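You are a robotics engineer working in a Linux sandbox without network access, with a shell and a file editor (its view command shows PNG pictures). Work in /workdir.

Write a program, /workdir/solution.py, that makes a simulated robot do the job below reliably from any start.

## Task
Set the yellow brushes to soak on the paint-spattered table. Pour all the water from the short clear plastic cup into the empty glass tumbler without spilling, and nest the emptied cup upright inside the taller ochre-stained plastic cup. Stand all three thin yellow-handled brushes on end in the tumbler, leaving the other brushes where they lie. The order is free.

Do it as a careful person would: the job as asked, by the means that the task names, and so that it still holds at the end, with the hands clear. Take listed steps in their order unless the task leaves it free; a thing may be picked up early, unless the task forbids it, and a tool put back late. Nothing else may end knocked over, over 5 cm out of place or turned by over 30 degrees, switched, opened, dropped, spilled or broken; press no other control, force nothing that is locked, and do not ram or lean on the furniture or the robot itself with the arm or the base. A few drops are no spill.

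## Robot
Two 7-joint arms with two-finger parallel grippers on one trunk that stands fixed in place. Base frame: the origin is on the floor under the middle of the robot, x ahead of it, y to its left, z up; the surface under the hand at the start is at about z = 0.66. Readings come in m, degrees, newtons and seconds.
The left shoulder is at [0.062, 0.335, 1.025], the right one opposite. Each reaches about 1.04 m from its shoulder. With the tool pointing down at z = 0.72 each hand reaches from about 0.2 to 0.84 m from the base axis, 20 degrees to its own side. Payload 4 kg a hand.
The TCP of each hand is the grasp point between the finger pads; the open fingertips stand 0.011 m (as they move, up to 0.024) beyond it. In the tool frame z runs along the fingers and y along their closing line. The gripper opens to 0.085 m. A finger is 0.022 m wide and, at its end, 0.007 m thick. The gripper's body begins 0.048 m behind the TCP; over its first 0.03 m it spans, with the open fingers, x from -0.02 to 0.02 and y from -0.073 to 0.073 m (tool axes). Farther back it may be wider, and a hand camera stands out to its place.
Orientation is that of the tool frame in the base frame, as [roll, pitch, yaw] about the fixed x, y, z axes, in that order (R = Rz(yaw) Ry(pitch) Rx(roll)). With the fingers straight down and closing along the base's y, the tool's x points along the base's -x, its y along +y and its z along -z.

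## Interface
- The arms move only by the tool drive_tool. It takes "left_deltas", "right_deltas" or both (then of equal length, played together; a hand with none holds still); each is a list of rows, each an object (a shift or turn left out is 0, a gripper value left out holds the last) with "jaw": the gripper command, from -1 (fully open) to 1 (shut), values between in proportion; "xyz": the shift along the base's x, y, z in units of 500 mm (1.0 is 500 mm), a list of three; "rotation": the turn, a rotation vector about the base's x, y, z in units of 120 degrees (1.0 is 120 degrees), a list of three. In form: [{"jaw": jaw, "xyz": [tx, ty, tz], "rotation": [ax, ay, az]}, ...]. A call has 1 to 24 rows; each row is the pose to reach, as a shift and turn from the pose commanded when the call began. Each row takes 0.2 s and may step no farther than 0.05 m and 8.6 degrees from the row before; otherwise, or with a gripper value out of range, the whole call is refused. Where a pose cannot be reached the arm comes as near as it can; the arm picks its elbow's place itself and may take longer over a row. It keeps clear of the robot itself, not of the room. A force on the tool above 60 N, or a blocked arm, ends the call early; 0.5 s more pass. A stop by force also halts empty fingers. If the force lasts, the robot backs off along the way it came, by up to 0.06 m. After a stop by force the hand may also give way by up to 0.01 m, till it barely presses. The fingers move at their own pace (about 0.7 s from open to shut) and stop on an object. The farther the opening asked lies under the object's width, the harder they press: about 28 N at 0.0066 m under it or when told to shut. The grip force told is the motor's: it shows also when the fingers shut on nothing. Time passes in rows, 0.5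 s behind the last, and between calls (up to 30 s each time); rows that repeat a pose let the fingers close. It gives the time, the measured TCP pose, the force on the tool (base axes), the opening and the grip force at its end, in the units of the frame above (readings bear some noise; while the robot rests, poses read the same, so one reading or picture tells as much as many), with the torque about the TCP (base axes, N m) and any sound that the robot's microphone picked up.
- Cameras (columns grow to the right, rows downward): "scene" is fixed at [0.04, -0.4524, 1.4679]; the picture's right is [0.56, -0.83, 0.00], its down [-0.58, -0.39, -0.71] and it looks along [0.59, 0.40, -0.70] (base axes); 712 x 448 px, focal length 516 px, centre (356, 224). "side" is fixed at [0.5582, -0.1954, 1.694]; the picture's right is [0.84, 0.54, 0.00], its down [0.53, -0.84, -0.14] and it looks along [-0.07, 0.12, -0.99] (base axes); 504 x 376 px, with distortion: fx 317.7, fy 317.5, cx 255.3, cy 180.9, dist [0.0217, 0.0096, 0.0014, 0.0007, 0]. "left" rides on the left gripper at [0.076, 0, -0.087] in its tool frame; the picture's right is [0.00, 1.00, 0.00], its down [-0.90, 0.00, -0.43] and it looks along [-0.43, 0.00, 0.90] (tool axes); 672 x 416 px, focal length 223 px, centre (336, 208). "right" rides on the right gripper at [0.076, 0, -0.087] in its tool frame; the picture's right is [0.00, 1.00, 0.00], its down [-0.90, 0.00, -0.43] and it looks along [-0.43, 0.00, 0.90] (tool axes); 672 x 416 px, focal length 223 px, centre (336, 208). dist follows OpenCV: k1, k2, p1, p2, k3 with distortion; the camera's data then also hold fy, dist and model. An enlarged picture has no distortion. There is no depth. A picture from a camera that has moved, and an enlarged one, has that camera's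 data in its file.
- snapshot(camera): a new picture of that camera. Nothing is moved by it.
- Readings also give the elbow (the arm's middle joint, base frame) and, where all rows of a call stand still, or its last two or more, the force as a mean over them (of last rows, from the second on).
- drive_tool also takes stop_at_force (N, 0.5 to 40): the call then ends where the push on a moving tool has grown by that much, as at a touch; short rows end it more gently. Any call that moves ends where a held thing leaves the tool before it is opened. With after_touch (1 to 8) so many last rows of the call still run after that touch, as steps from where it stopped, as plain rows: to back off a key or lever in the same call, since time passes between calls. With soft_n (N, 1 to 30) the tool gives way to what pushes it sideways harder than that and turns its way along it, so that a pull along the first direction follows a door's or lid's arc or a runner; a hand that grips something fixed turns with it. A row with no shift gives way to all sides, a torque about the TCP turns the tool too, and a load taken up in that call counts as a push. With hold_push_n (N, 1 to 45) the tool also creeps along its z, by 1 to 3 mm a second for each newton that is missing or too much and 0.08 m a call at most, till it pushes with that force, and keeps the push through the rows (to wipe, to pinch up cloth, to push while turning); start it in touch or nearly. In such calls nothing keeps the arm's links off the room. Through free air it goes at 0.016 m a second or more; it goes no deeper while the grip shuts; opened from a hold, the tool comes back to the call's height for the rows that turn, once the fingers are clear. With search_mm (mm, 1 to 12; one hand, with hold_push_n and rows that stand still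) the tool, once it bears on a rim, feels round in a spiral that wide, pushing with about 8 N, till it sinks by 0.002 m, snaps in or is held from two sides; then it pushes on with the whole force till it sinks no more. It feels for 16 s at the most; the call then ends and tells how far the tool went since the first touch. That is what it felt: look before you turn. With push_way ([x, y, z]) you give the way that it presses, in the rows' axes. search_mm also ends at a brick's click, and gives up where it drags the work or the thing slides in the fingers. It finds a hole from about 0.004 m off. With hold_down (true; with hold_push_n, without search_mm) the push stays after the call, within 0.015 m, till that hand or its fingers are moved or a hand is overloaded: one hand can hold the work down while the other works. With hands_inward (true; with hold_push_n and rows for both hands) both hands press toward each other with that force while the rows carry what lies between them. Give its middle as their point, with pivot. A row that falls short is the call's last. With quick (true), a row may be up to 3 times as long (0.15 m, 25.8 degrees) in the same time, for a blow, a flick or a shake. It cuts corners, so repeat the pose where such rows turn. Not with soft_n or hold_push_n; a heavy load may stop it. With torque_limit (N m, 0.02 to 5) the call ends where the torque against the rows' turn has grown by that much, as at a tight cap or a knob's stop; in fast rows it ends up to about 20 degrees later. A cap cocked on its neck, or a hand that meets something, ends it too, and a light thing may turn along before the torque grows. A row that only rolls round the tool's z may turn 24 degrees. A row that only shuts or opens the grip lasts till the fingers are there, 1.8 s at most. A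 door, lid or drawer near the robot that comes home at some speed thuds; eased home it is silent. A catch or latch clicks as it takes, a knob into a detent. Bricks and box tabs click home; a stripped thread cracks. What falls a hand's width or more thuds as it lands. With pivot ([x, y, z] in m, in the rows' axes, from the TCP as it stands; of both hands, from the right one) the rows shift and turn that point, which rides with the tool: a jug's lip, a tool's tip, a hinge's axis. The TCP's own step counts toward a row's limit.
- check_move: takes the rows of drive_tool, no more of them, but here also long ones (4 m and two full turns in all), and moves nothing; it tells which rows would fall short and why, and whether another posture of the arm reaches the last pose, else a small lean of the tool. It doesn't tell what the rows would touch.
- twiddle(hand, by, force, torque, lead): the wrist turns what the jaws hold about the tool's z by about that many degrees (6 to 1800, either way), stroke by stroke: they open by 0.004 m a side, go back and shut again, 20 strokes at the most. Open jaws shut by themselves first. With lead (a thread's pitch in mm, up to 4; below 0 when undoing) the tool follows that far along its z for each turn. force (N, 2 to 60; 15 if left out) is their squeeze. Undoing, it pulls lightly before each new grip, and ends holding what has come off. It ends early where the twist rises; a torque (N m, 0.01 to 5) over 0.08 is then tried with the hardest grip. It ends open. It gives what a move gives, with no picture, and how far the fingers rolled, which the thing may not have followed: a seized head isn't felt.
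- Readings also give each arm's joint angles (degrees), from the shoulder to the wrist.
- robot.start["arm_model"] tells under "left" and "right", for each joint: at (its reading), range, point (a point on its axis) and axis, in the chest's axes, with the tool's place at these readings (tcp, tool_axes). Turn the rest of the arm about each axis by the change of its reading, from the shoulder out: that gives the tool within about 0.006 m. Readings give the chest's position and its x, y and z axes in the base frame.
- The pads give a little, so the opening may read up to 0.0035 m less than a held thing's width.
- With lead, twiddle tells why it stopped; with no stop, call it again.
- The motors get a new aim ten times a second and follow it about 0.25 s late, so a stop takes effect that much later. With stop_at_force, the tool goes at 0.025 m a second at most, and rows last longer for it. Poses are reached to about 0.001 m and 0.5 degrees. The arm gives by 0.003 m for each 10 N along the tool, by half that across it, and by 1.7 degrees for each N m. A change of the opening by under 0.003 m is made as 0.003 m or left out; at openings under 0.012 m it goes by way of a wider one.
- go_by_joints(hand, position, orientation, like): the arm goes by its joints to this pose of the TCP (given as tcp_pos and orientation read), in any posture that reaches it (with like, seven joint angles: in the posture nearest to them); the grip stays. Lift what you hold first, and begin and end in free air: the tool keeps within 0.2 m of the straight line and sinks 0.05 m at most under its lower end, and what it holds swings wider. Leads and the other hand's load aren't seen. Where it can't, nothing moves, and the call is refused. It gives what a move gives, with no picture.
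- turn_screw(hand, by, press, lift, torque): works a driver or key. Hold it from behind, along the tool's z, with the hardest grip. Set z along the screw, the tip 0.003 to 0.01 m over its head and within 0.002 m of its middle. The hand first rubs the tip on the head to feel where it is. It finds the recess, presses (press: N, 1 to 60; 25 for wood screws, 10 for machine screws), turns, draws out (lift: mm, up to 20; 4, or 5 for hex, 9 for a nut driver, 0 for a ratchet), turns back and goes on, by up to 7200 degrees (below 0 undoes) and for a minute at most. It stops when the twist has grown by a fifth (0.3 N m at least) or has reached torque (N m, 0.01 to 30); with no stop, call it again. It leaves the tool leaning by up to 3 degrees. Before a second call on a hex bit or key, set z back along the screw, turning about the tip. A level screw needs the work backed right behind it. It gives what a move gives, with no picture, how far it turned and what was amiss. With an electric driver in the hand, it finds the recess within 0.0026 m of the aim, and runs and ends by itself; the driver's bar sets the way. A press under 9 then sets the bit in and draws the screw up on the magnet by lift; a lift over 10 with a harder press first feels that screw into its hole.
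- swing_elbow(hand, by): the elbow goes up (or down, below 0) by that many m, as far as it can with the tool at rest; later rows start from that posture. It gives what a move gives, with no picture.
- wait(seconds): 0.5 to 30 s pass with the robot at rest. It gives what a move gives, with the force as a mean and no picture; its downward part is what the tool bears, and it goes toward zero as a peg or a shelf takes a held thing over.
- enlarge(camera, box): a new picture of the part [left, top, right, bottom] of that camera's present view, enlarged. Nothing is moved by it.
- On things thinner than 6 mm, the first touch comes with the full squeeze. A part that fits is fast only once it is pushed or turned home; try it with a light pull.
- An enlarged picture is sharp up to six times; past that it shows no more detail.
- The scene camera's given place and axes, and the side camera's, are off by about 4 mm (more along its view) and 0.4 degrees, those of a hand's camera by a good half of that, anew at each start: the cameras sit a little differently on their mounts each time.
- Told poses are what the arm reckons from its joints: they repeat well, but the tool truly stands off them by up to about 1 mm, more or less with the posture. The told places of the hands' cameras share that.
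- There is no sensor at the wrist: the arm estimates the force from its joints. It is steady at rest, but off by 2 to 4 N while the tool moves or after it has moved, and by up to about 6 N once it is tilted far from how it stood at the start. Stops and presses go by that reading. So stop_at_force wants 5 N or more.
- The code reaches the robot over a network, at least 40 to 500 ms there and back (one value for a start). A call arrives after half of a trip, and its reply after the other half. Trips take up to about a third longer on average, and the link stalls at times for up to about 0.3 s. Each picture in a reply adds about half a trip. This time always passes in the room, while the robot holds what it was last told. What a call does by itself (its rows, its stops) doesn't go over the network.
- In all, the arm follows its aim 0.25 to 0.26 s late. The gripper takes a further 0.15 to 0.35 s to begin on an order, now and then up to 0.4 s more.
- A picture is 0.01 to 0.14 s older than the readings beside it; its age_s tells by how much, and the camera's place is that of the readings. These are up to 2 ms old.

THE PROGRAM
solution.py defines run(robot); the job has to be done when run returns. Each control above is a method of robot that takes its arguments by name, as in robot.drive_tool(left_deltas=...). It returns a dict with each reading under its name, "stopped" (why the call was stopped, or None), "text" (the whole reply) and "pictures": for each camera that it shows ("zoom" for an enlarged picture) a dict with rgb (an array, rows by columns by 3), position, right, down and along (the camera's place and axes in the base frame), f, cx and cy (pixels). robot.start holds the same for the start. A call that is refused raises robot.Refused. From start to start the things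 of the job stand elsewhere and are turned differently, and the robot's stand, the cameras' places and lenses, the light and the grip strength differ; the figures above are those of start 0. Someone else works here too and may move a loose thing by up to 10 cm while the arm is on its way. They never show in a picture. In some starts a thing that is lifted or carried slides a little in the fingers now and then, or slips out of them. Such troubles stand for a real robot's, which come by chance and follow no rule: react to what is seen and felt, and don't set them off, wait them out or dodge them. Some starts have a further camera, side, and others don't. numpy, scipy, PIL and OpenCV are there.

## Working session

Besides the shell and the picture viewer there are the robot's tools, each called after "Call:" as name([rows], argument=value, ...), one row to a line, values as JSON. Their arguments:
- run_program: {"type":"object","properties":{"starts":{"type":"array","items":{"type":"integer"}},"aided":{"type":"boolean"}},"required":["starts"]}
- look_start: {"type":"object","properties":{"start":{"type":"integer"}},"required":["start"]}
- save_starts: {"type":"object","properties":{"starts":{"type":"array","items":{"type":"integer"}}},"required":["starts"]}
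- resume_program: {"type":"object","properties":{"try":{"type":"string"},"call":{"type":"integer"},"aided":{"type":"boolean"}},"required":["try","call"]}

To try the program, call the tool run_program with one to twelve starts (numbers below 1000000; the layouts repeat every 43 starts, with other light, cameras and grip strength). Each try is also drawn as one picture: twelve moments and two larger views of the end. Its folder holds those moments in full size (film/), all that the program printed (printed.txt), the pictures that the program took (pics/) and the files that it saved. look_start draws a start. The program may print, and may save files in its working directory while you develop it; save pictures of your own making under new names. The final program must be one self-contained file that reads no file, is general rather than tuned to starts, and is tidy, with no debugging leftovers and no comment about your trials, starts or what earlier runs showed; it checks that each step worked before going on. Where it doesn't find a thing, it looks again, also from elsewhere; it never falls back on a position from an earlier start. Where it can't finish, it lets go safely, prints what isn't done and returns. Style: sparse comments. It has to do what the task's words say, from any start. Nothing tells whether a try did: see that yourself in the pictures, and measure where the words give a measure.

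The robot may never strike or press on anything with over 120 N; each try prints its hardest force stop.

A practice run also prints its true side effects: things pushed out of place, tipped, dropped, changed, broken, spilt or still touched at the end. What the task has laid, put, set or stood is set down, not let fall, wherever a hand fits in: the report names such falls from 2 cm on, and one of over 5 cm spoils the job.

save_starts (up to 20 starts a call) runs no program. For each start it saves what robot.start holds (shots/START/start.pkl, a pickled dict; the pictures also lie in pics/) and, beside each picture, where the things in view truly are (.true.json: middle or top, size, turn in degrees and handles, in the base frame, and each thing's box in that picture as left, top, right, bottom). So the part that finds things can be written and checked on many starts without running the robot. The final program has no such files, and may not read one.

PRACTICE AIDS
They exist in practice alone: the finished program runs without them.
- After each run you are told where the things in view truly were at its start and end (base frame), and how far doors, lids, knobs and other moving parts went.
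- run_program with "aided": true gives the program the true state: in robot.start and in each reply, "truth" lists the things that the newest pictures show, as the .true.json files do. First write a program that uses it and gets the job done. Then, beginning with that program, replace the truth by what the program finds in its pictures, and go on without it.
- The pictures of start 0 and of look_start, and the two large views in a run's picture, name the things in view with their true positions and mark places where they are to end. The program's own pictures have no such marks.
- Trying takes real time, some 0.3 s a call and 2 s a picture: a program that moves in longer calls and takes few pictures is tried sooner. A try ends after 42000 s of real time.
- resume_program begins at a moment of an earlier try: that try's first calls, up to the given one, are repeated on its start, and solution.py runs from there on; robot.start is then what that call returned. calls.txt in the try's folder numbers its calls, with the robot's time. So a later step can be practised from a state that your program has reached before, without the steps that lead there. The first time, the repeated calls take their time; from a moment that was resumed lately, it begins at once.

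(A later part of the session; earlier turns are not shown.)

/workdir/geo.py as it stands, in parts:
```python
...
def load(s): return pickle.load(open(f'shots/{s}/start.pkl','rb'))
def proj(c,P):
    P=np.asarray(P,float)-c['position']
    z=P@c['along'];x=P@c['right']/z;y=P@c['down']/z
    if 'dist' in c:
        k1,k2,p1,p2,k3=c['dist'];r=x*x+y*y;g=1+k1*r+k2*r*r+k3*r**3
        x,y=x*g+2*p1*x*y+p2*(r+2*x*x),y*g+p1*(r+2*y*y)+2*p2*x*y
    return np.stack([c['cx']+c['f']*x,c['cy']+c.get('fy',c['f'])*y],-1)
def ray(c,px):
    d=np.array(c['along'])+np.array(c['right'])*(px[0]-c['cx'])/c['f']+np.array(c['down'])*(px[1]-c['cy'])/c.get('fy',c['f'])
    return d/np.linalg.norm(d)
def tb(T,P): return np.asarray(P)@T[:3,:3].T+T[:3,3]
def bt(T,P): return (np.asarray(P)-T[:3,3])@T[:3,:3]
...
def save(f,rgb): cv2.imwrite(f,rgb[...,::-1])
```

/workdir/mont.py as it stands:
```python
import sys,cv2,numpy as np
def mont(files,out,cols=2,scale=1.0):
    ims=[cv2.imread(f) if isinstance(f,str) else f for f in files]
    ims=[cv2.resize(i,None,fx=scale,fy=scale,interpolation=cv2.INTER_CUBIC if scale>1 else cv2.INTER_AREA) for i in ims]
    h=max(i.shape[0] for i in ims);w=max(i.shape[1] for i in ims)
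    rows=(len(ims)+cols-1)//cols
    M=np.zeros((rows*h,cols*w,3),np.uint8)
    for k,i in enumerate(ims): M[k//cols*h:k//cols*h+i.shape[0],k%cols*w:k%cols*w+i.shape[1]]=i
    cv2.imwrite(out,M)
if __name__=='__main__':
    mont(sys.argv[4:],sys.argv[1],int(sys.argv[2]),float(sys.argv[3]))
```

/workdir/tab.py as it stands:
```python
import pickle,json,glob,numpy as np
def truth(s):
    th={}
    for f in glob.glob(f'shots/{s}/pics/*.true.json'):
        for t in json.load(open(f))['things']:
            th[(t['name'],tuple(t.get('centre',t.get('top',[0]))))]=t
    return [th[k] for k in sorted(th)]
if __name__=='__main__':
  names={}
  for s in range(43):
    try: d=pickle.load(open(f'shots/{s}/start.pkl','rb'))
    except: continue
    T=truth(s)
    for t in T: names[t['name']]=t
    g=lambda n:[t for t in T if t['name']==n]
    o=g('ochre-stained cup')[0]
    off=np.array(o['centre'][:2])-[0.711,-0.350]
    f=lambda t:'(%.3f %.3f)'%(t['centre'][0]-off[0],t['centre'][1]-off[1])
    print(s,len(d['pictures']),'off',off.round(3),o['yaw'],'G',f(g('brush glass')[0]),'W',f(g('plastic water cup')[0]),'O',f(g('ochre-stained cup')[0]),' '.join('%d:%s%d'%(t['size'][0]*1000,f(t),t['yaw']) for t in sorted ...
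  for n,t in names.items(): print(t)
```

View /workdir/v/a.png

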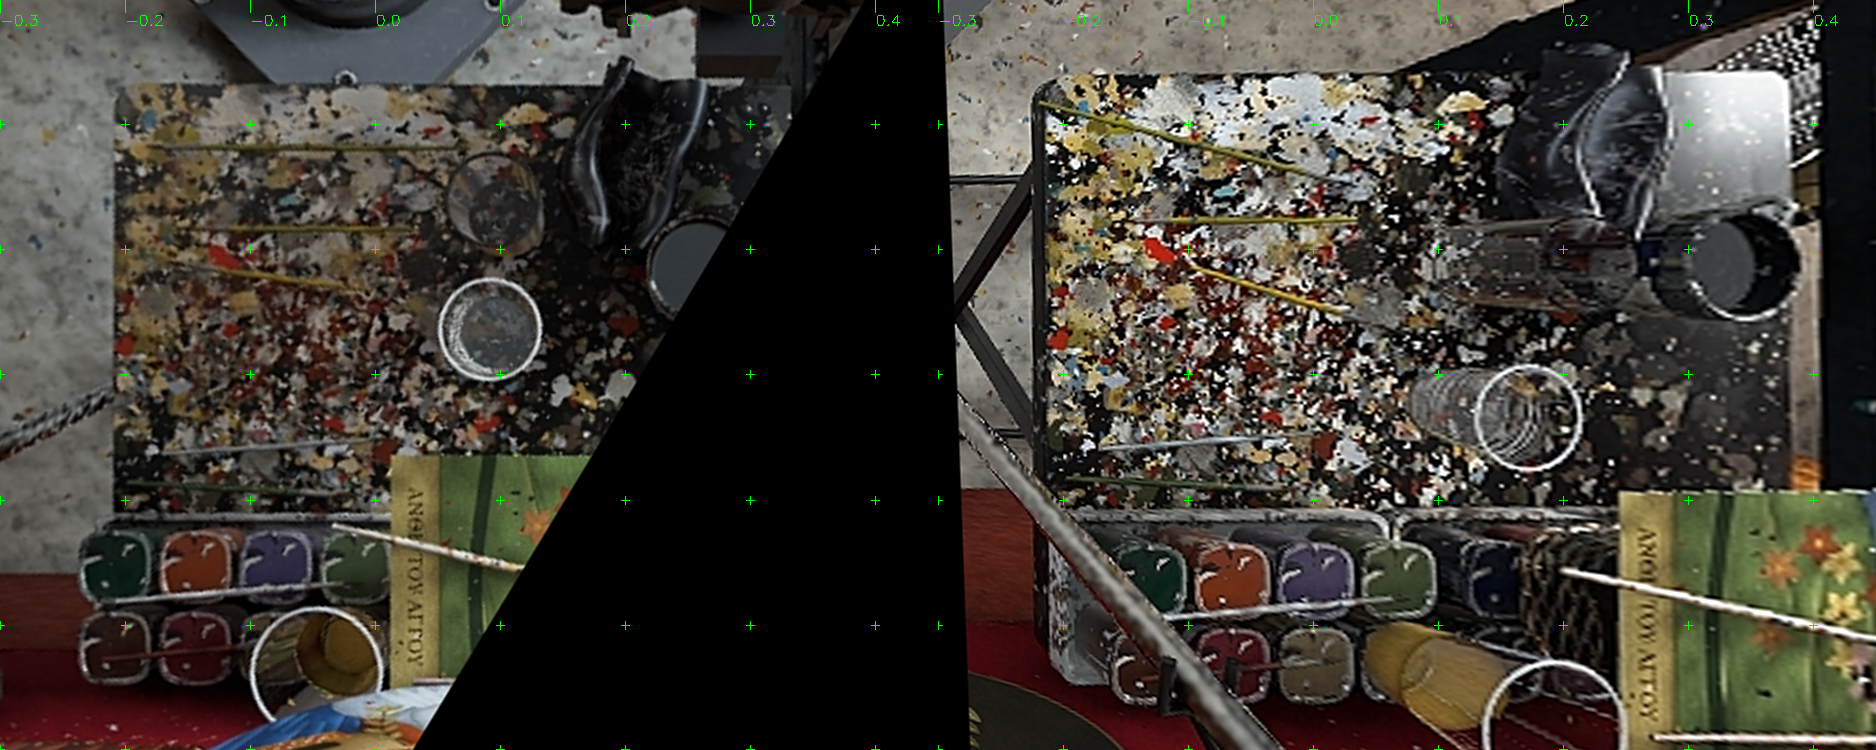

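```bash
cd /workdir; python3 - <<'E'
from geo import *
def tri(obs):
    A=np.zeros((3,3));b=np.zeros(3)
    for s,c,px in obs:
        T=frame(s);cam=load(s)['pictures'][c]
        o=bt(T,cam['position']);d=ray(cam,px)@T[:3,:3]
        M=np.eye(3)-np.outer(d,d);A+=M;b+=M@o
    return np.linalg.solve(A,b)
top=tri([(21,'scene',(680,230)),(32,'scene',(572,282)),(10,'scene',(596,216)),(12,'scene',(217,28))])
print(top)
# line: planes
N=[]
for s,c,p,q in [(21,'scene',(680,230),(431,442)),(32,'scene',(572,282),(400,447)),(0,'right',(0,252),(338,93)),(6,'scene',((1684-1282)/.9,(430-403)/.9),((1684-1282)/.9,(640-403)/.9)),(0,'side',(97,370),(166,274))]:
    T=frame(s);cam=load(s)['pictures'][c]
    n=np.cross(ray(cam,p),ray(cam,q))@T[:3,:3];n/=np.linalg.norm(n);N.append((n,n@bt(T,cam['position'])))
for z in (0.0,0.66,0.9,1.1,1.25):
    A=np.array([n[:2] for n,_ in N]);b=np.array([d-n[2]*z for n,d in N]);x=np.linalg.lstsq(A,b,rcond=None)[0];print(z,x.round(3),(A@x-b).round(3))
E
cat > solution.py <<'E'
import numpy as np, pickle
from scipy.spatial.transform import Rotation as Rot

def pose(r,h):
    return np.array(r[h+'_tcp_pos']), Rot.from_euler('xyz',r[h+'_orientation'],degrees=True)

def move(robot,r,h,p,R,jaw=None):
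    while True:
        p0,R0=pose(r,h)
        d=np.array(p)-p0; w=(R*R0.inv()).as_rotvec(degrees=True)
        n=max(1,int(np.ceil(max(np.linalg.norm(d)/0.03,np.linalg.norm(w)/7))))
        rows=[{'xyz':list(d*k/n/0.5),'rotation':list(w*k/n/120)} for k in range(1,min(n,24)+1)]
        if jaw is not None:
            for x in rows: x['jaw']=jaw
        r=robot.drive_tool(**{h+'_deltas':rows})
        print(r['stopped'],r[h+'_tcp_pos'],r[h+'_orientation'],r[h+'_joint angles'],list(r['pictures']))
        if n<=24: return r

def frame(z,x):
    z=np.array(z,float);z/=np.linalg.norm(z);x=np.array(x,float);x-=z*(x@z);x/=np.linalg.norm(x)
    return Rot.from_matrix(np.stack([x,np.cross(z,x),z],1))

def run(robot):
    r=robot.start
    out=[]
    r=move(robot,r,'right',[0.45,-0.17,0.90],frame([0,0,-1],[-1,0,0]))
    print(r['text'])
    out.append(robot.snapshot(camera='right'))
    out.append(robot.enlarge(camera='right',box=[224,69,560,277]))
    print(out[-1]['text'])
    r=move(robot,r,'right',[0.53,-0.15,0.86],frame([0.2,0.2,-1],[-1,-1,0]))
    out.append(robot.snapshot(camera='right'))
    out.append(robot.enlarge(camera='right',box=[224,139,448,277]))
    r=move(robot,r,'right',[0.40,-0.17,0.78],frame([0,0,-1],[-1,-0.6,0]))
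    out.append(robot.snapshot(camera='right'))
    out.append(robot.enlarge(camera='right',box=[224,139,448,277]))
    pickle.dump(out,open('out.pkl','wb'))
E
```

```text
[-0.30274591  0.03149273  1.1781804 ]
0.0 [-0.222  0.322] [-0.018  0.019 -0.003 -0.001  0.006]
0.66 [-0.266  0.158] [-0.008  0.009  0.001 -0.006  0.006]
0.9 [-0.282  0.098] [-0.004  0.005  0.002 -0.008  0.006]
1.1 [-0.296  0.049] [-0.001  0.002  0.003 -0.009  0.006]
1.25 [-0.306  0.011] [ 0.001 -0.001  0.004 -0.01   0.006]
```

Call:
run_program(starts=[0], aided=true)

```text
start 0: the program ran to its end; ended at 7 s after 9 calls; force stops 0; side effects: none; picture: runs/003_start0/film.png
truly, at the start (base frame, m): plastic water cup middle [0.658, -0.163, 0.699], turned -135.0 degrees; brush glass middle [0.594, -0.071, 0.71], turned -135.0 degrees; ochre-stained cup middle [0.711, -0.35, 0.796], turned -135.0 degrees; fine brush middle [0.439, -0.105, 0.663], turned -136.0 degrees; fine brush middle [0.453, -0.196, 0.663], turned 23.0 degrees; fine brush middle [0.533, -0.237, 0.663], turned 26.0 degrees; waterfall panel middle [0.571, -0.522, 1.274], turned -135.0 degrees; pale lily slat middle [0.672, 0.261, 0.981], turned -45.0 degrees; square-headed lily slat middle [0.612, 0.321, 0.982], turned -45.0 degrees; grape slat middle [0.734, 0.198, 0.98], turned -45.0 degrees; coppered lily slat middle [0.554, 0.378, 0.979], turned -45.0 degrees; oval painted panel middle [0.834, -0.258, 1.15], turned -135.0 degrees; water lily slat middle [0.498, 0.434, 0.979], turned -45.0 degrees; fine brush middle [0.745, -0.216, 0.849], turned 32.0 degrees; dark green pot lid middle [0.547, -0.437, 0.736], turned -137.0 degrees; red ochre pot lid middle [0.589, -0.395, 0.736], turned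 -134.0 degrees
truly, at the end (base frame, m): plastic water cup middle [0.658, -0.163, 0.699], turned -135.0 degrees; brush glass middle [0.594, -0.071, 0.71], turned -135.0 degrees; ochre-stained cup middle [0.711, -0.35, 0.796], turned -135.0 degrees; fine brush middle [0.439, -0.105, 0.663], turned -136.0 degrees; fine brush middle [0.453, -0.196, 0.663], turned 23.0 degrees; fine brush middle [0.533, -0.237, 0.663], turned 26.0 degrees; fine brush middle [0.556, -0.305, 0.662], turned 49.0 degrees; fine brush middle [0.56, -0.349, 0.663], turned 42.0 degrees; red ochre pot lid middle [0.589, -0.395, 0.736], turned -134.0 degrees; violet pot lid middle [0.631, -0.353, 0.736], turned -136.0 degrees; red ochre paint pot middle [0.589, -0.395, 0.706], turned -134.0 degrees; violet paint pot middle [0.631, -0.353, 0.706], turned -136.0 degrees; dark green pot lid middle [0.547, -0.437, 0.736], turned -137.0 degrees; green earth pot lid middle [0.673, -0.311, 0.736], turned -133.0 degrees; paint rag middle [0.593, 0.051, 0.678], its own corners [[0.524, 0.099, 0.658], [0.601, -0.016, 0.662], [0.651, 0.0, 0.664], [0.582, 0.116, 0.661]], 35% lying open; chrome maulstick middle [0.402, -0.418, 0.591], turned -135.0 degrees
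None [0.4499, -0.1698, 0.9002] [180.0, 0.0, 180.0] [-19.6, 45.1, -70.5, 102.5, 46.3, 67.5, 114.4] []
t: 2.5
left_tcp_pos: [0.4556, 0.0658, 1.119]
left_orientation: [180.0, 0.1, 179.8]
left_ft_force: [-0.4, -0.5, -1.1]
left_moment: [0.06, -0.03, 0.05]
left_grip_width: 0.0853
left_grasp_force: 0.0
left_joint angles: [23.4, 23.6, -17.4, 64.3, 6.9, 92.9, 141.2]
left_elbow: [0.2151, 0.2689, 1.4109]
right_tcp_pos: [0.4499, -0.1698, 0.9002]
right_orientation: [180.0, 0.0, 180.0]
right_ft_force: [1.5, -1.1, 1.4]
right_moment: [0.13, 0.14, -0.06]
right_grip_width: 0.0853
right_grasp_force: 0.0
right_joint angles: [-19.6, 45.1, -70.5, 102.5, 46.3, 67.5, 114.4]
right_elbow: [0.3341, -0.4381, 1.3261]
right joints allow a turn about the tool's z of: [360.0, -80.0]
chest position: [0.0, 0.0, 1.0249]
chest axes: [[1.0, 0.0, 0.0], [0.0, 1.0, 0.0], [0.0, 0.0, 1.0]]
2.00 times; it has an f, cx and cy of its own
None [0.5302, -0.1505, 0.8603] [179.9, 15.8, -134.9] [-25.8, 57.2, -76.1, 104.9, 67.7, 56.2, 152.0] []
None [0.3992, -0.1704, 0.7793] [-179.9, 0.0, -149.2] [-15.6, 56.4, -65.3, 118.2, 66.9, 55.4, 123.0] []
```

```bash
cd /workdir; ls -R runs/003_start0 | head -50; cat runs/003_start0/calls.txt | cut -c1-200; cat runs/003_start0/pics/*zoom*.json | cut -c1-400; python3 mont.py v/a.png 2 1 runs/003_start0/pics/*.png
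```

```text
runs/003_start0:
calls.txt
film
film.png
out.pkl
pics
printed.txt
solution.py

runs/003_start0/film:
00_0s.png
01_0s.png
02_0s.png
03_7s.png
04_7s.png
05_7s.png
06_7s.png
07_7s.png
08_7s.png
09_7s.png
10_7s.png
11_7s.png

runs/003_start0/pics:
000_left.json
000_left.png
000_right.json
000_right.png
000_scene.json
000_scene.png
000_side.json
000_side.png
002_right.json
002_right.png
003_zoom.json
003_zoom.png
005_right.json
005_right.png
006_zoom.json
006_zoom.png
009_right.json
009_right.png
010_zoom.json
010_zoom.png
1 2.5 s drive_tool
2 2.6 s snapshot
3 2.7 s enlarge
4 4.7 s drive_tool
5 4.8 s snapshot
6 4.9 s enlarge
7 6.7 s drive_tool
8 6.7 s snapshot
9 6.8 s enlarge
{"position": [0.3739, -0.1699, 0.9873], "right": [0.0003, 1.0, -0.0009], "down": [0.9032, 0.0001, 0.4294], "along": [0.4294, -0.0009, -0.9032], "f": 446.4, "cx": 224.0, "cy": 278.0, "age_s": 0.021}{"position": [0.4617, -0.219, 0.9231], "right": [-0.7077, 0.7065, 0.0017], "down": [0.532, 0.5315, 0.6592], "along": [0.4647, 0.4674, -0.7521], "f": 669.6, "cx": 336.0, "cy": 208.0, "age_s": 0.03}{"posit
```

View /workdir/v/a.png

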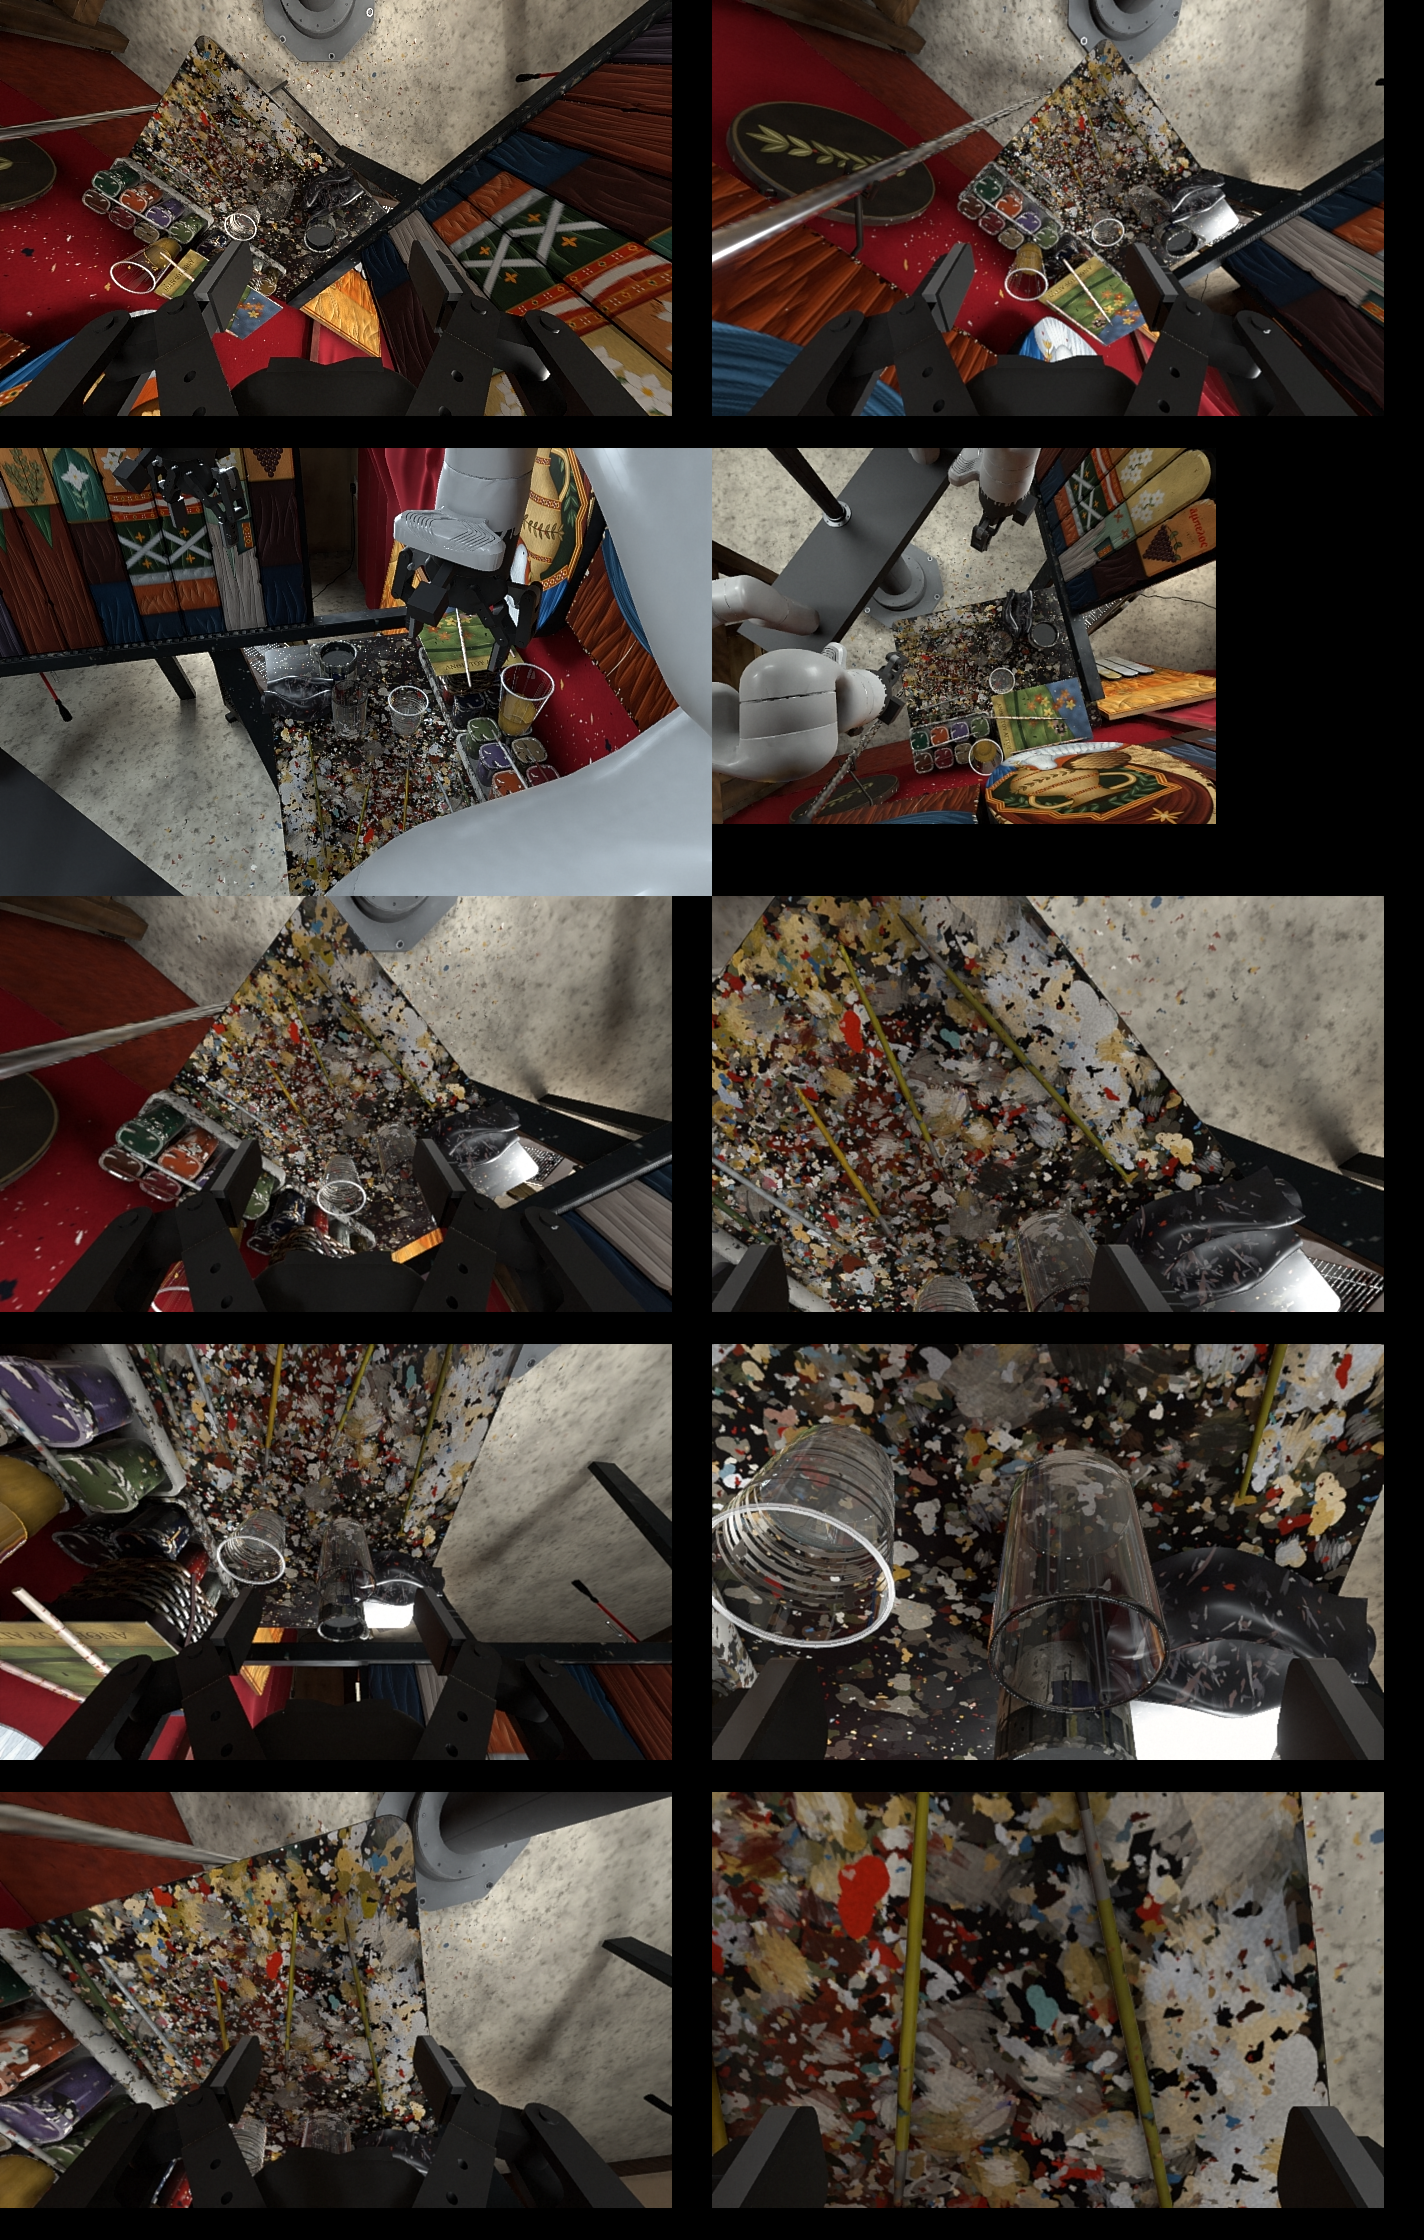

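```bash
cd /workdir; cat > kin.py <<'E'
import numpy as np
from scipy.spatial.transform import Rotation as Rot
def rod(a,t):
    K=np.array([[0,-a[2],a[1]],[a[2],0,-a[0]],[-a[1],a[0],0]]);return np.eye(3)+np.sin(t)*K+(1-np.cos(t))*K@K
class Arm:
    def __init__(s,start,h):
        m=start['arm_model'][h];C=np.array(start['chest axes']).T;c=np.array(start['chest position'])
        s.q0=np.radians(m['at']);s.P=np.array(m['point'])@C.T+c;s.A=np.array(m['axis'])@C.T;s.A/=np.linalg.norm(s.A,axis=1)[:,None]
        s.p=C@m['tcp']+c;s.R=Rot.from_matrix(C@np.array(m['tool_axes']).T).as_matrix();s.lim=np.radians(m['range'])
    def fk(s,q):
        R=np.eye(3);t=np.zeros(3);P=[];A=[]
        for i in range(7):
            P.append(R@s.P[i]+t);A.append(R@s.A[i])
            Q=rod(s.A[i],q[i]-s.q0[i]);t=t+R@(s.P[i]-Q@s.P[i]);R=R@Q
        return R@s.p+t,R@s.R,np.array(P),np.array(A)
    def ik(s,q,p,R,it=20,W=np.ones(7)):
        q=q.copy()
        for _ in range(it):
            pp,RR,P,A=s.fk(q);e=np.r_[p-pp,Rot.from_matrix(R@RR.T).as_rotvec()]
            if np.abs(e).max()<1e-4:break
            J=np.vstack([np.cross(A,pp-P).T,A.T])*W
            q+=W*(J.T@np.linalg.solve(J@J.T+1e-4*np.eye(6),e))
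        return q
E
python3 - <<'E'
from kin import *;from geo import *
d=load(0);a=Arm(d,'right')
q=a.q0.copy()
for p,e,qq in [([0.4499,-0.1698,0.9002],[180,0,180],[-19.6,45.1,-70.5,102.5,46.3,67.5,114.4]),([0.5302,-0.1505,0.8603],[179.9,15.8,-134.9],[-25.8,57.2,-76.1,104.9,67.7,56.2,152.0]),([0.3992,-0.1704,0.7793],[-179.9,0,-149.2],[-15.6,56.4,-65.3,118.2,66.9,55.4,123.0])]:
    p0,R0,_,_=a.fk(q);R=Rot.from_euler('xyz',e,degrees=True);w=(R*Rot.from_matrix(R0).inv()).as_rotvec()
    for k in np.linspace(0,1,20): q=a.ik(q,p0+k*(p-p0),Rot.from_rotvec(w*k).as_matrix()@R0)
    print(np.degrees(q).round(1),qq,a.fk(np.radians(qq))[0]-p)
    q=np.radians(qq)
E
python3 - <<'E'
s=open('solution.py').read()
s=s[:s.index('def run')]+'''def run(robot):
    r=robot.start
    out=[]
    r=move(robot,r,'right',[0.42,-0.25,1.0],frame([0,0,-1],[-1,0,0]))
    r=move(robot,r,'left',[0.33,0.15,1.05],frame([0,-1,0.1],[0,0,1]))
    def snap():
        out.append(robot.enlarge(camera='left',box=[224,120,448,290]))
    snap()
    r=move(robot,r,'right',[0.42,-0.25,1.0],frame([0,0,-1],[0,-1,0]))
    snap()
    r=move(robot,r,'right',[0.42,-0.25,1.0],frame([0,0,-1],[0,-1,0]),jaw=-0.2)
    r=robot.wait(seconds=1);print(r['right_grip_width'])
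    snap()
    r=move(robot,r,'right',[0.42,-0.25,1.0],frame([0,0,-1],[0,-1,0]),jaw=0.8)
    r=robot.wait(seconds=1);print(r['right_grip_width'])
    snap()
    print(robot.check_move(right_deltas=[{'xyz':[0.2,0,0]},{'xyz':[1.2,0,0]},{'xyz':[0,0,0],'rotation':[0,0,1.2]}]))
    pickle.dump(out,open('out.pkl','wb'))
'''
open('solution.py','w').write(s)
E
```

```text
[-19.8  45.6 -71.2 102.5  46.9  67.9 113.9] [-19.6, 45.1, -70.5, 102.5, 46.3, 67.5, 114.4] [-2.95993196e-04  9.46538845e-06  7.11173445e-05]
[-25.7  57.  -75.9 104.9  67.5  56.1 152. ] [-25.8, 57.2, -76.1, 104.9, 67.7, 56.2, 152.0] [ 3.75284755e-05  4.06096365e-07 -3.70390825e-05]
[-15.6  56.4 -65.4 118.3  67.   55.5 122.8] [-15.6, 56.4, -65.3, 118.2, 66.9, 55.4, 123.0] [ 4.90204443e-04  1.05699036e-04 -7.97922142e-05]
```

Call:
run_program(starts=[0])

```text
start 0: the program ran to its end; ended at 15 s after 12 calls; force stops 0; side effects: maulstick was pushed out of place; picture: runs/004_start0/film.png
truly, at the start (base frame, m): plastic water cup middle [0.658, -0.163, 0.699], turned -135.0 degrees; brush glass middle [0.594, -0.071, 0.71], turned -135.0 degrees; ochre-stained cup middle [0.711, -0.35, 0.796], turned -135.0 degrees; fine brush middle [0.439, -0.105, 0.663], turned -136.0 degrees; fine brush middle [0.453, -0.196, 0.663], turned 23.0 degrees; fine brush middle [0.533, -0.237, 0.663], turned 26.0 degrees; waterfall panel middle [0.571, -0.522, 1.274], turned -135.0 degrees; pale lily slat middle [0.672, 0.261, 0.981], turned -45.0 degrees; square-headed lily slat middle [0.612, 0.321, 0.982], turned -45.0 degrees; grape slat middle [0.734, 0.198, 0.98], turned -45.0 degrees; coppered lily slat middle [0.554, 0.378, 0.979], turned -45.0 degrees; oval painted panel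 middle [0.834, -0.258, 1.15], turned -135.0 degrees; water lily slat middle [0.498, 0.434, 0.979], turned -45.0 degrees; fine brush middle [0.745, -0.216, 0.849], turned 32.0 degrees; dark green pot lid middle [0.547, -0.437, 0.736], turned -137.0 degrees; red ochre pot lid middle [0.589, -0.395, 0.736], turned -134.0 degrees
truly, at the end (base frame, m): plastic water cup middle [0.658, -0.163, 0.699], turned -135.0 degrees; brush glass middle [0.594, -0.071, 0.71], turned -135.0 degrees; ochre-stained cup middle [0.711, -0.35, 0.796], turned -135.0 degrees; fine brush middle [0.439, -0.105, 0.663], turned -136.0 degrees; fine brush middle [0.453, -0.196, 0.663], turned 23.0 degrees; fine brush middle [0.533, -0.237, 0.663], turned 26.0 degrees; coppered lily slat middle [0.554, 0.378, 0.979], turned -45.0 degrees; square-headed lily slat middle [0.612, 0.321, 0.982], turned -45.0 degrees; water lily slat middle [0.498, 0.434, 0.979], turned -45.0 degrees; red ochre pot lid middle [0.589, -0.395, 0.736], turned -134.0 degrees; dark green pot lid middle [0.547, -0.437, 0.736], turned -137.0 degrees; violet pot lid middle [0.631, -0.353, 0.736], turned -136.0 degrees; fine brush middle [0.627, -0.382, 0.742], turned 50.0 degrees; fine brush middle [0.745, -0.216, 0.849], turned 32.0 degrees; laurel slat middle [0.443, 0.488, 0.976], turned -45.0 degrees; pale lily slat middle [0.672, 0.261, 0.981], turned -45.0 degrees
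None [0.4197, -0.2499, 0.9999] [-179.9, 0.0, 180.0] [-40.9, 35.8, -85.5, 101.3, 36.6, 78.3, 127.9] []
None [0.3303, 0.1506, 1.0498] [1.9, -84.4, 88.3] [-33.8, 43.7, -10.9, 134.7, -64.4, 89.8, 174.6] []
stopped in row 13 (right hand): the arm was blocked (upper arm on something outside); the commanded pose is now the measured one [0.4197, -0.2525, 1.0016] [-179.5, 0.4, -100.4] [-29.9, 69.2, -121.5, 102.0, 61.2, 113.5, 175.6] []
None [0.4181, -0.2587, 1.0076] [-178.2, 0.1, -98.5] [-28.8, 70.9, -124.9, 102.4, 62.6, 117.3, 175.4] []
0.0512
None [0.4181, -0.2495, 1.0001] [-179.3, 0.3, -97.0] [-27.4, 72.1, -124.7, 102.6, 62.7, 117.2, 175.5] []
0.0081
{'stopped': None, 'text': 'right hand would fall short: row 1, 2, 3 (row 1: joint 6, 7 at its end (1 is at the shoulder); short by 0.098 m and 0.0 degrees; another posture of the arm reaches the last pose)', 'right hand would fall short': 'row 1, 2, 3 (row 1: joint 6, 7 at its end (1 is at the shoulder); short by 0.098 m and 0.0 degrees; another posture of the arm reaches the last pose)', 'pictures': {}}
```

```bash
cd /workdir; python3 - <<'E'
from geo import *;from mont import mont
from scipy.spatial.transform import Rotation as Rot
out=pickle.load(open('runs/004_start0/out.pkl','rb'))
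poses=[([0.4197,-0.2499,0.9999],[-179.9,0,180],0),([0.4197,-0.2525,1.0016],[-179.5,0.4,-100.4],1),([0.4181,-0.2587,1.0076],[-178.2,0.1,-98.5],1),([0.4181,-0.2495,1.0001],[-179.3,0.3,-97.0],1)]
ims=[]
for o,(p,e,ax) in zip(out,poses):
    c=o['pictures']['zoom'];R=Rot.from_euler('xyz',e,degrees=True).as_matrix()
    res=0.0005
    A,Z=np.meshgrid(np.arange(-0.11,0.12,res),np.arange(-0.24,0.04,res))
    P=np.zeros(A.shape+(3,));P[...,ax]=A;P[...,2]=Z
    px=proj(c,P@R.T+p).astype(np.float32)-.5
    im=cv2.remap(c['rgb'],px[...,0],px[...,1],cv2.INTER_CUBIC);im=(255*(im/255.)**0.6).astype(np.uint8)
    for a in np.arange(-0.1,0.11,0.02):
        for z in np.arange(-0.22,0.03,0.02):
            cv2.drawMarker(im,(int(round((a+0.11)/res)),int(round((z+0.24)/res))),(255,0,0) if abs(a)<1e-6 or abs(z)<1e-6 else (0,255,0),cv2.MARKER_CROSS,5)
    ims.append(im)
save('v/a.png',np.hstack(ims))
E
```

```text
(no output)
```

View /workdir/v/a.png

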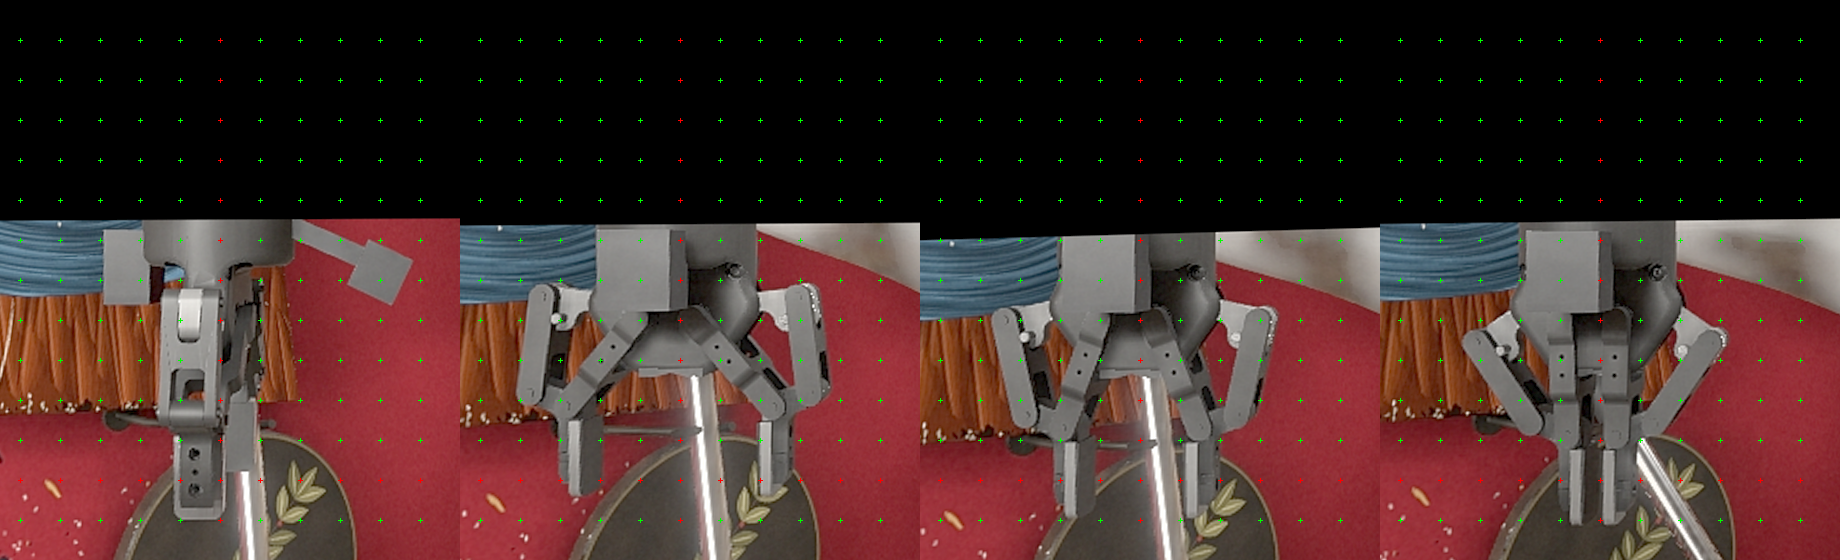

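```bash
cd /workdir; cat > ov.py <<'E'
from geo import *;from mont import mont
boxes=[(-0.21,0.38,-0.03,0.435,0.64,0.66),(-0.215,0.30,-0.04,0.095,0.66,0.746),(0.047,0.279,-0.018,0.142,0.843,0.846),(0.078,0.234,-0.005,0.12,0.739,0.844),
(0.325,0.37,0.02,1.2,0.70,0.755),(0.15,0.28,0.29,0.45,0.66,0.71),(-1.4,-0.62,-0.03,1.2,0.7,0.8),(-0.6,0.6,-0.05,-0.04,0.6,1.5)]
def box(im,c,T,b,col):
    import itertools
    V=np.array(list(itertools.product(b[:2],b[2:4],b[4:])))
    for i in range(8):
        for j in (1,2,4):
            if i&j==0:
                P=tb(T,np.linspace(V[i],V[i|j],40));P=P[(P-c['position'])@c['along']>0.1]
                if len(P)>1: cv2.polylines(im,[(proj(c,P)*1.4).clip(-5000,5000).astype(np.int32)],False,col,1)
ims=[]
for s,cn in ((7,'scene'),(8,'scene'),(21,'scene'),(17,'side')):
    c=load(s)['pictures'][cn];T=frame(s);im=cv2.resize((255*(c['rgb']/255.)**0.7).astype(np.uint8),None,fx=1.4,fy=1.4)
    for b in boxes: box(im,c,T,b,(0,255,0))
    box(im,c,np.eye(4),(-0.1,0.13,-0.42,0.42,0.68,0.74),(255,0,255))
    box(im,c,np.eye(4),(-0.03,0.03,-0.03,0.03,0.74,1.4),(255,0,255))
    cv2.polylines(im,[(proj(c,tb(T,[[-0.266,0.158,0.66],[-0.303,0.031,1.18]]))*1.4).astype(np.int32)],False,(0,255,255),1)
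    ims.append(im[...,::-1].copy())
mont(ims,'v/a.png',2,0.9)
E
python3 ov.py
```

```text
(no output)
```

View /workdir/v/a.png

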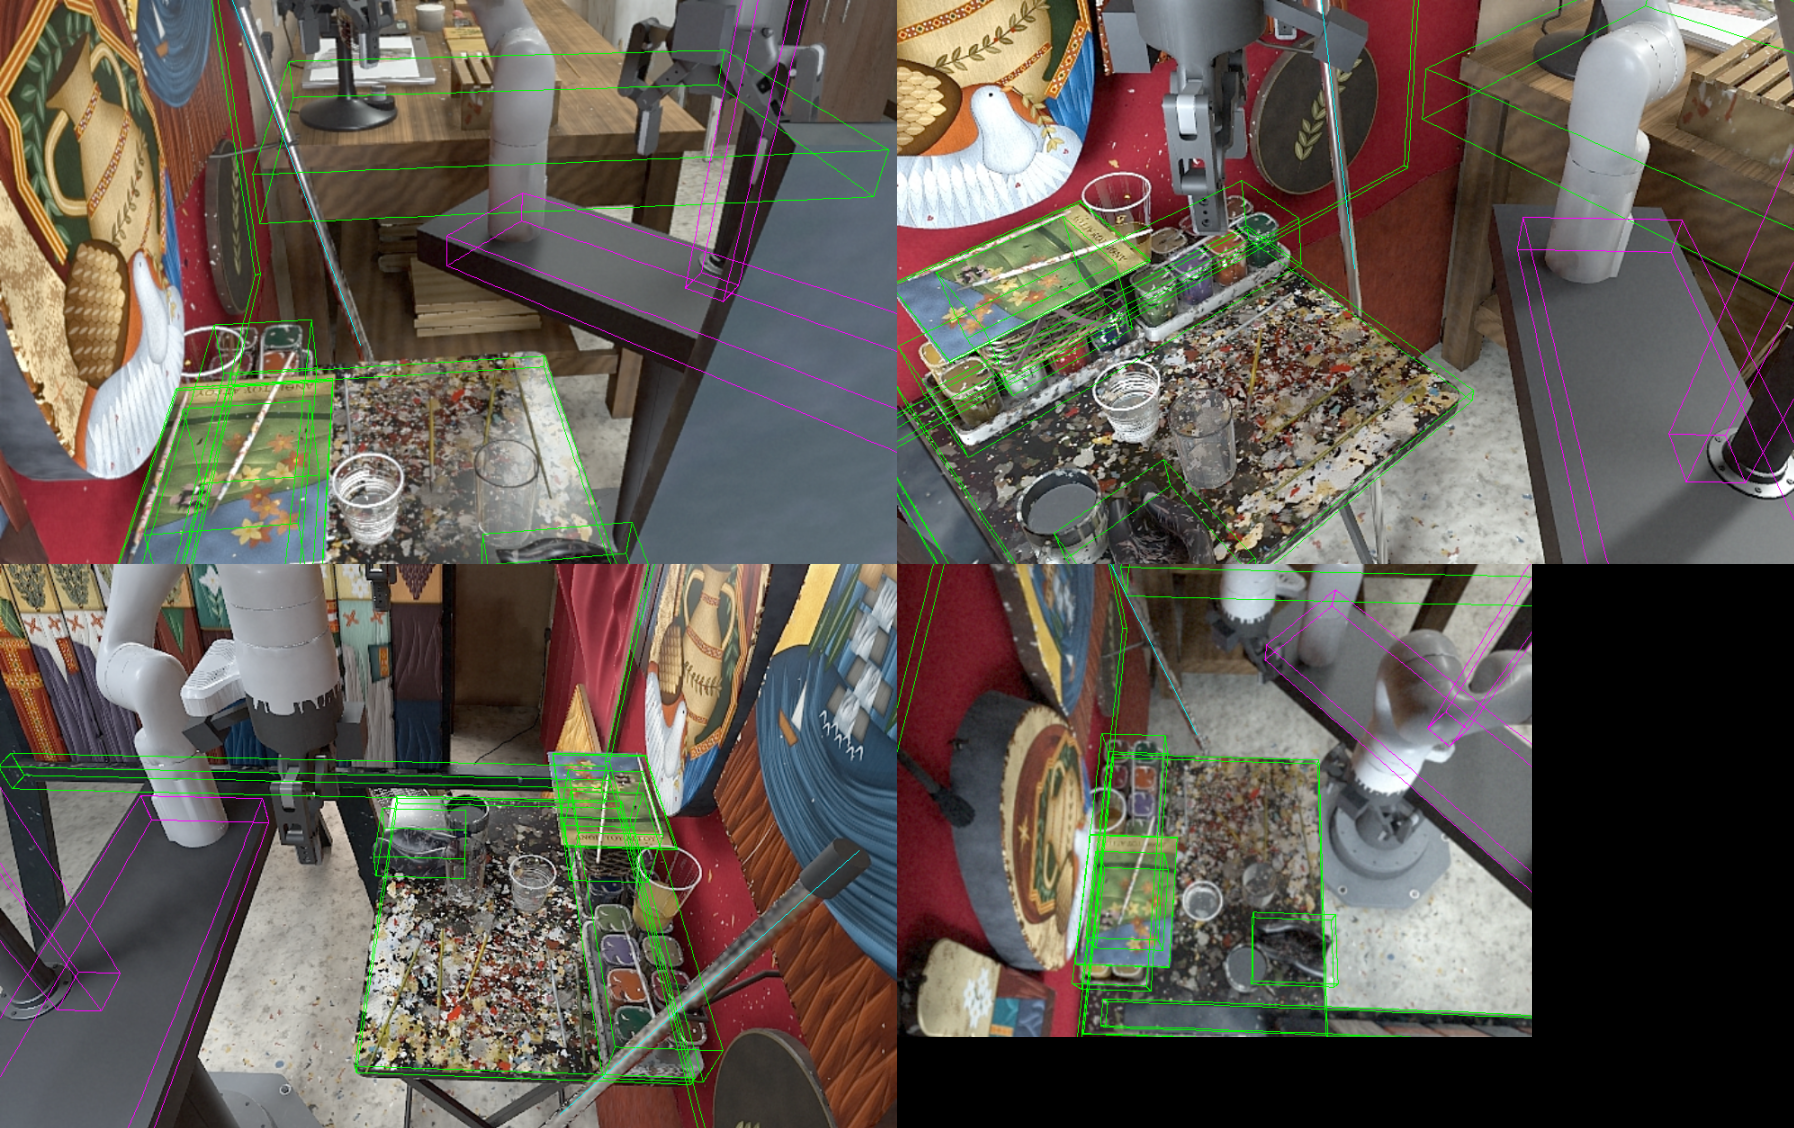

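```bash
cd /workdir; python3 - <<'E'
from geo import *
out=pickle.load(open('runs/003_start0/out.pkl','rb'))
c=out[3]['pictures']['zoom']
im=cv2.resize((255*(c['rgb']/255.)**0.7).astype(np.uint8),None,fx=2.5,fy=2.5,interpolation=cv2.INTER_CUBIC)
t=np.linspace(0,2*np.pi,60)
def circ(x,y,z,r,col):
    for p in proj(c,np.stack([x+r*np.cos(t),y+r*np.sin(t),0*t+z],1))*2.5: cv2.circle(im,(int(p[0]),int(p[1])),1,col,-1)
for z,r in ((0.738,0.037),(0.66,0.025),(0.70,0.030)): circ(0.658,-0.163,z,r,(0,255,0))
for z,r in ((0.76,0.035),(0.76,0.031),(0.66,0.030)): circ(0.594,-0.071,z,r,(0,255,255))
save('v/a.png',im[150:1040,:1250])
E
```

```text
(no output)
```

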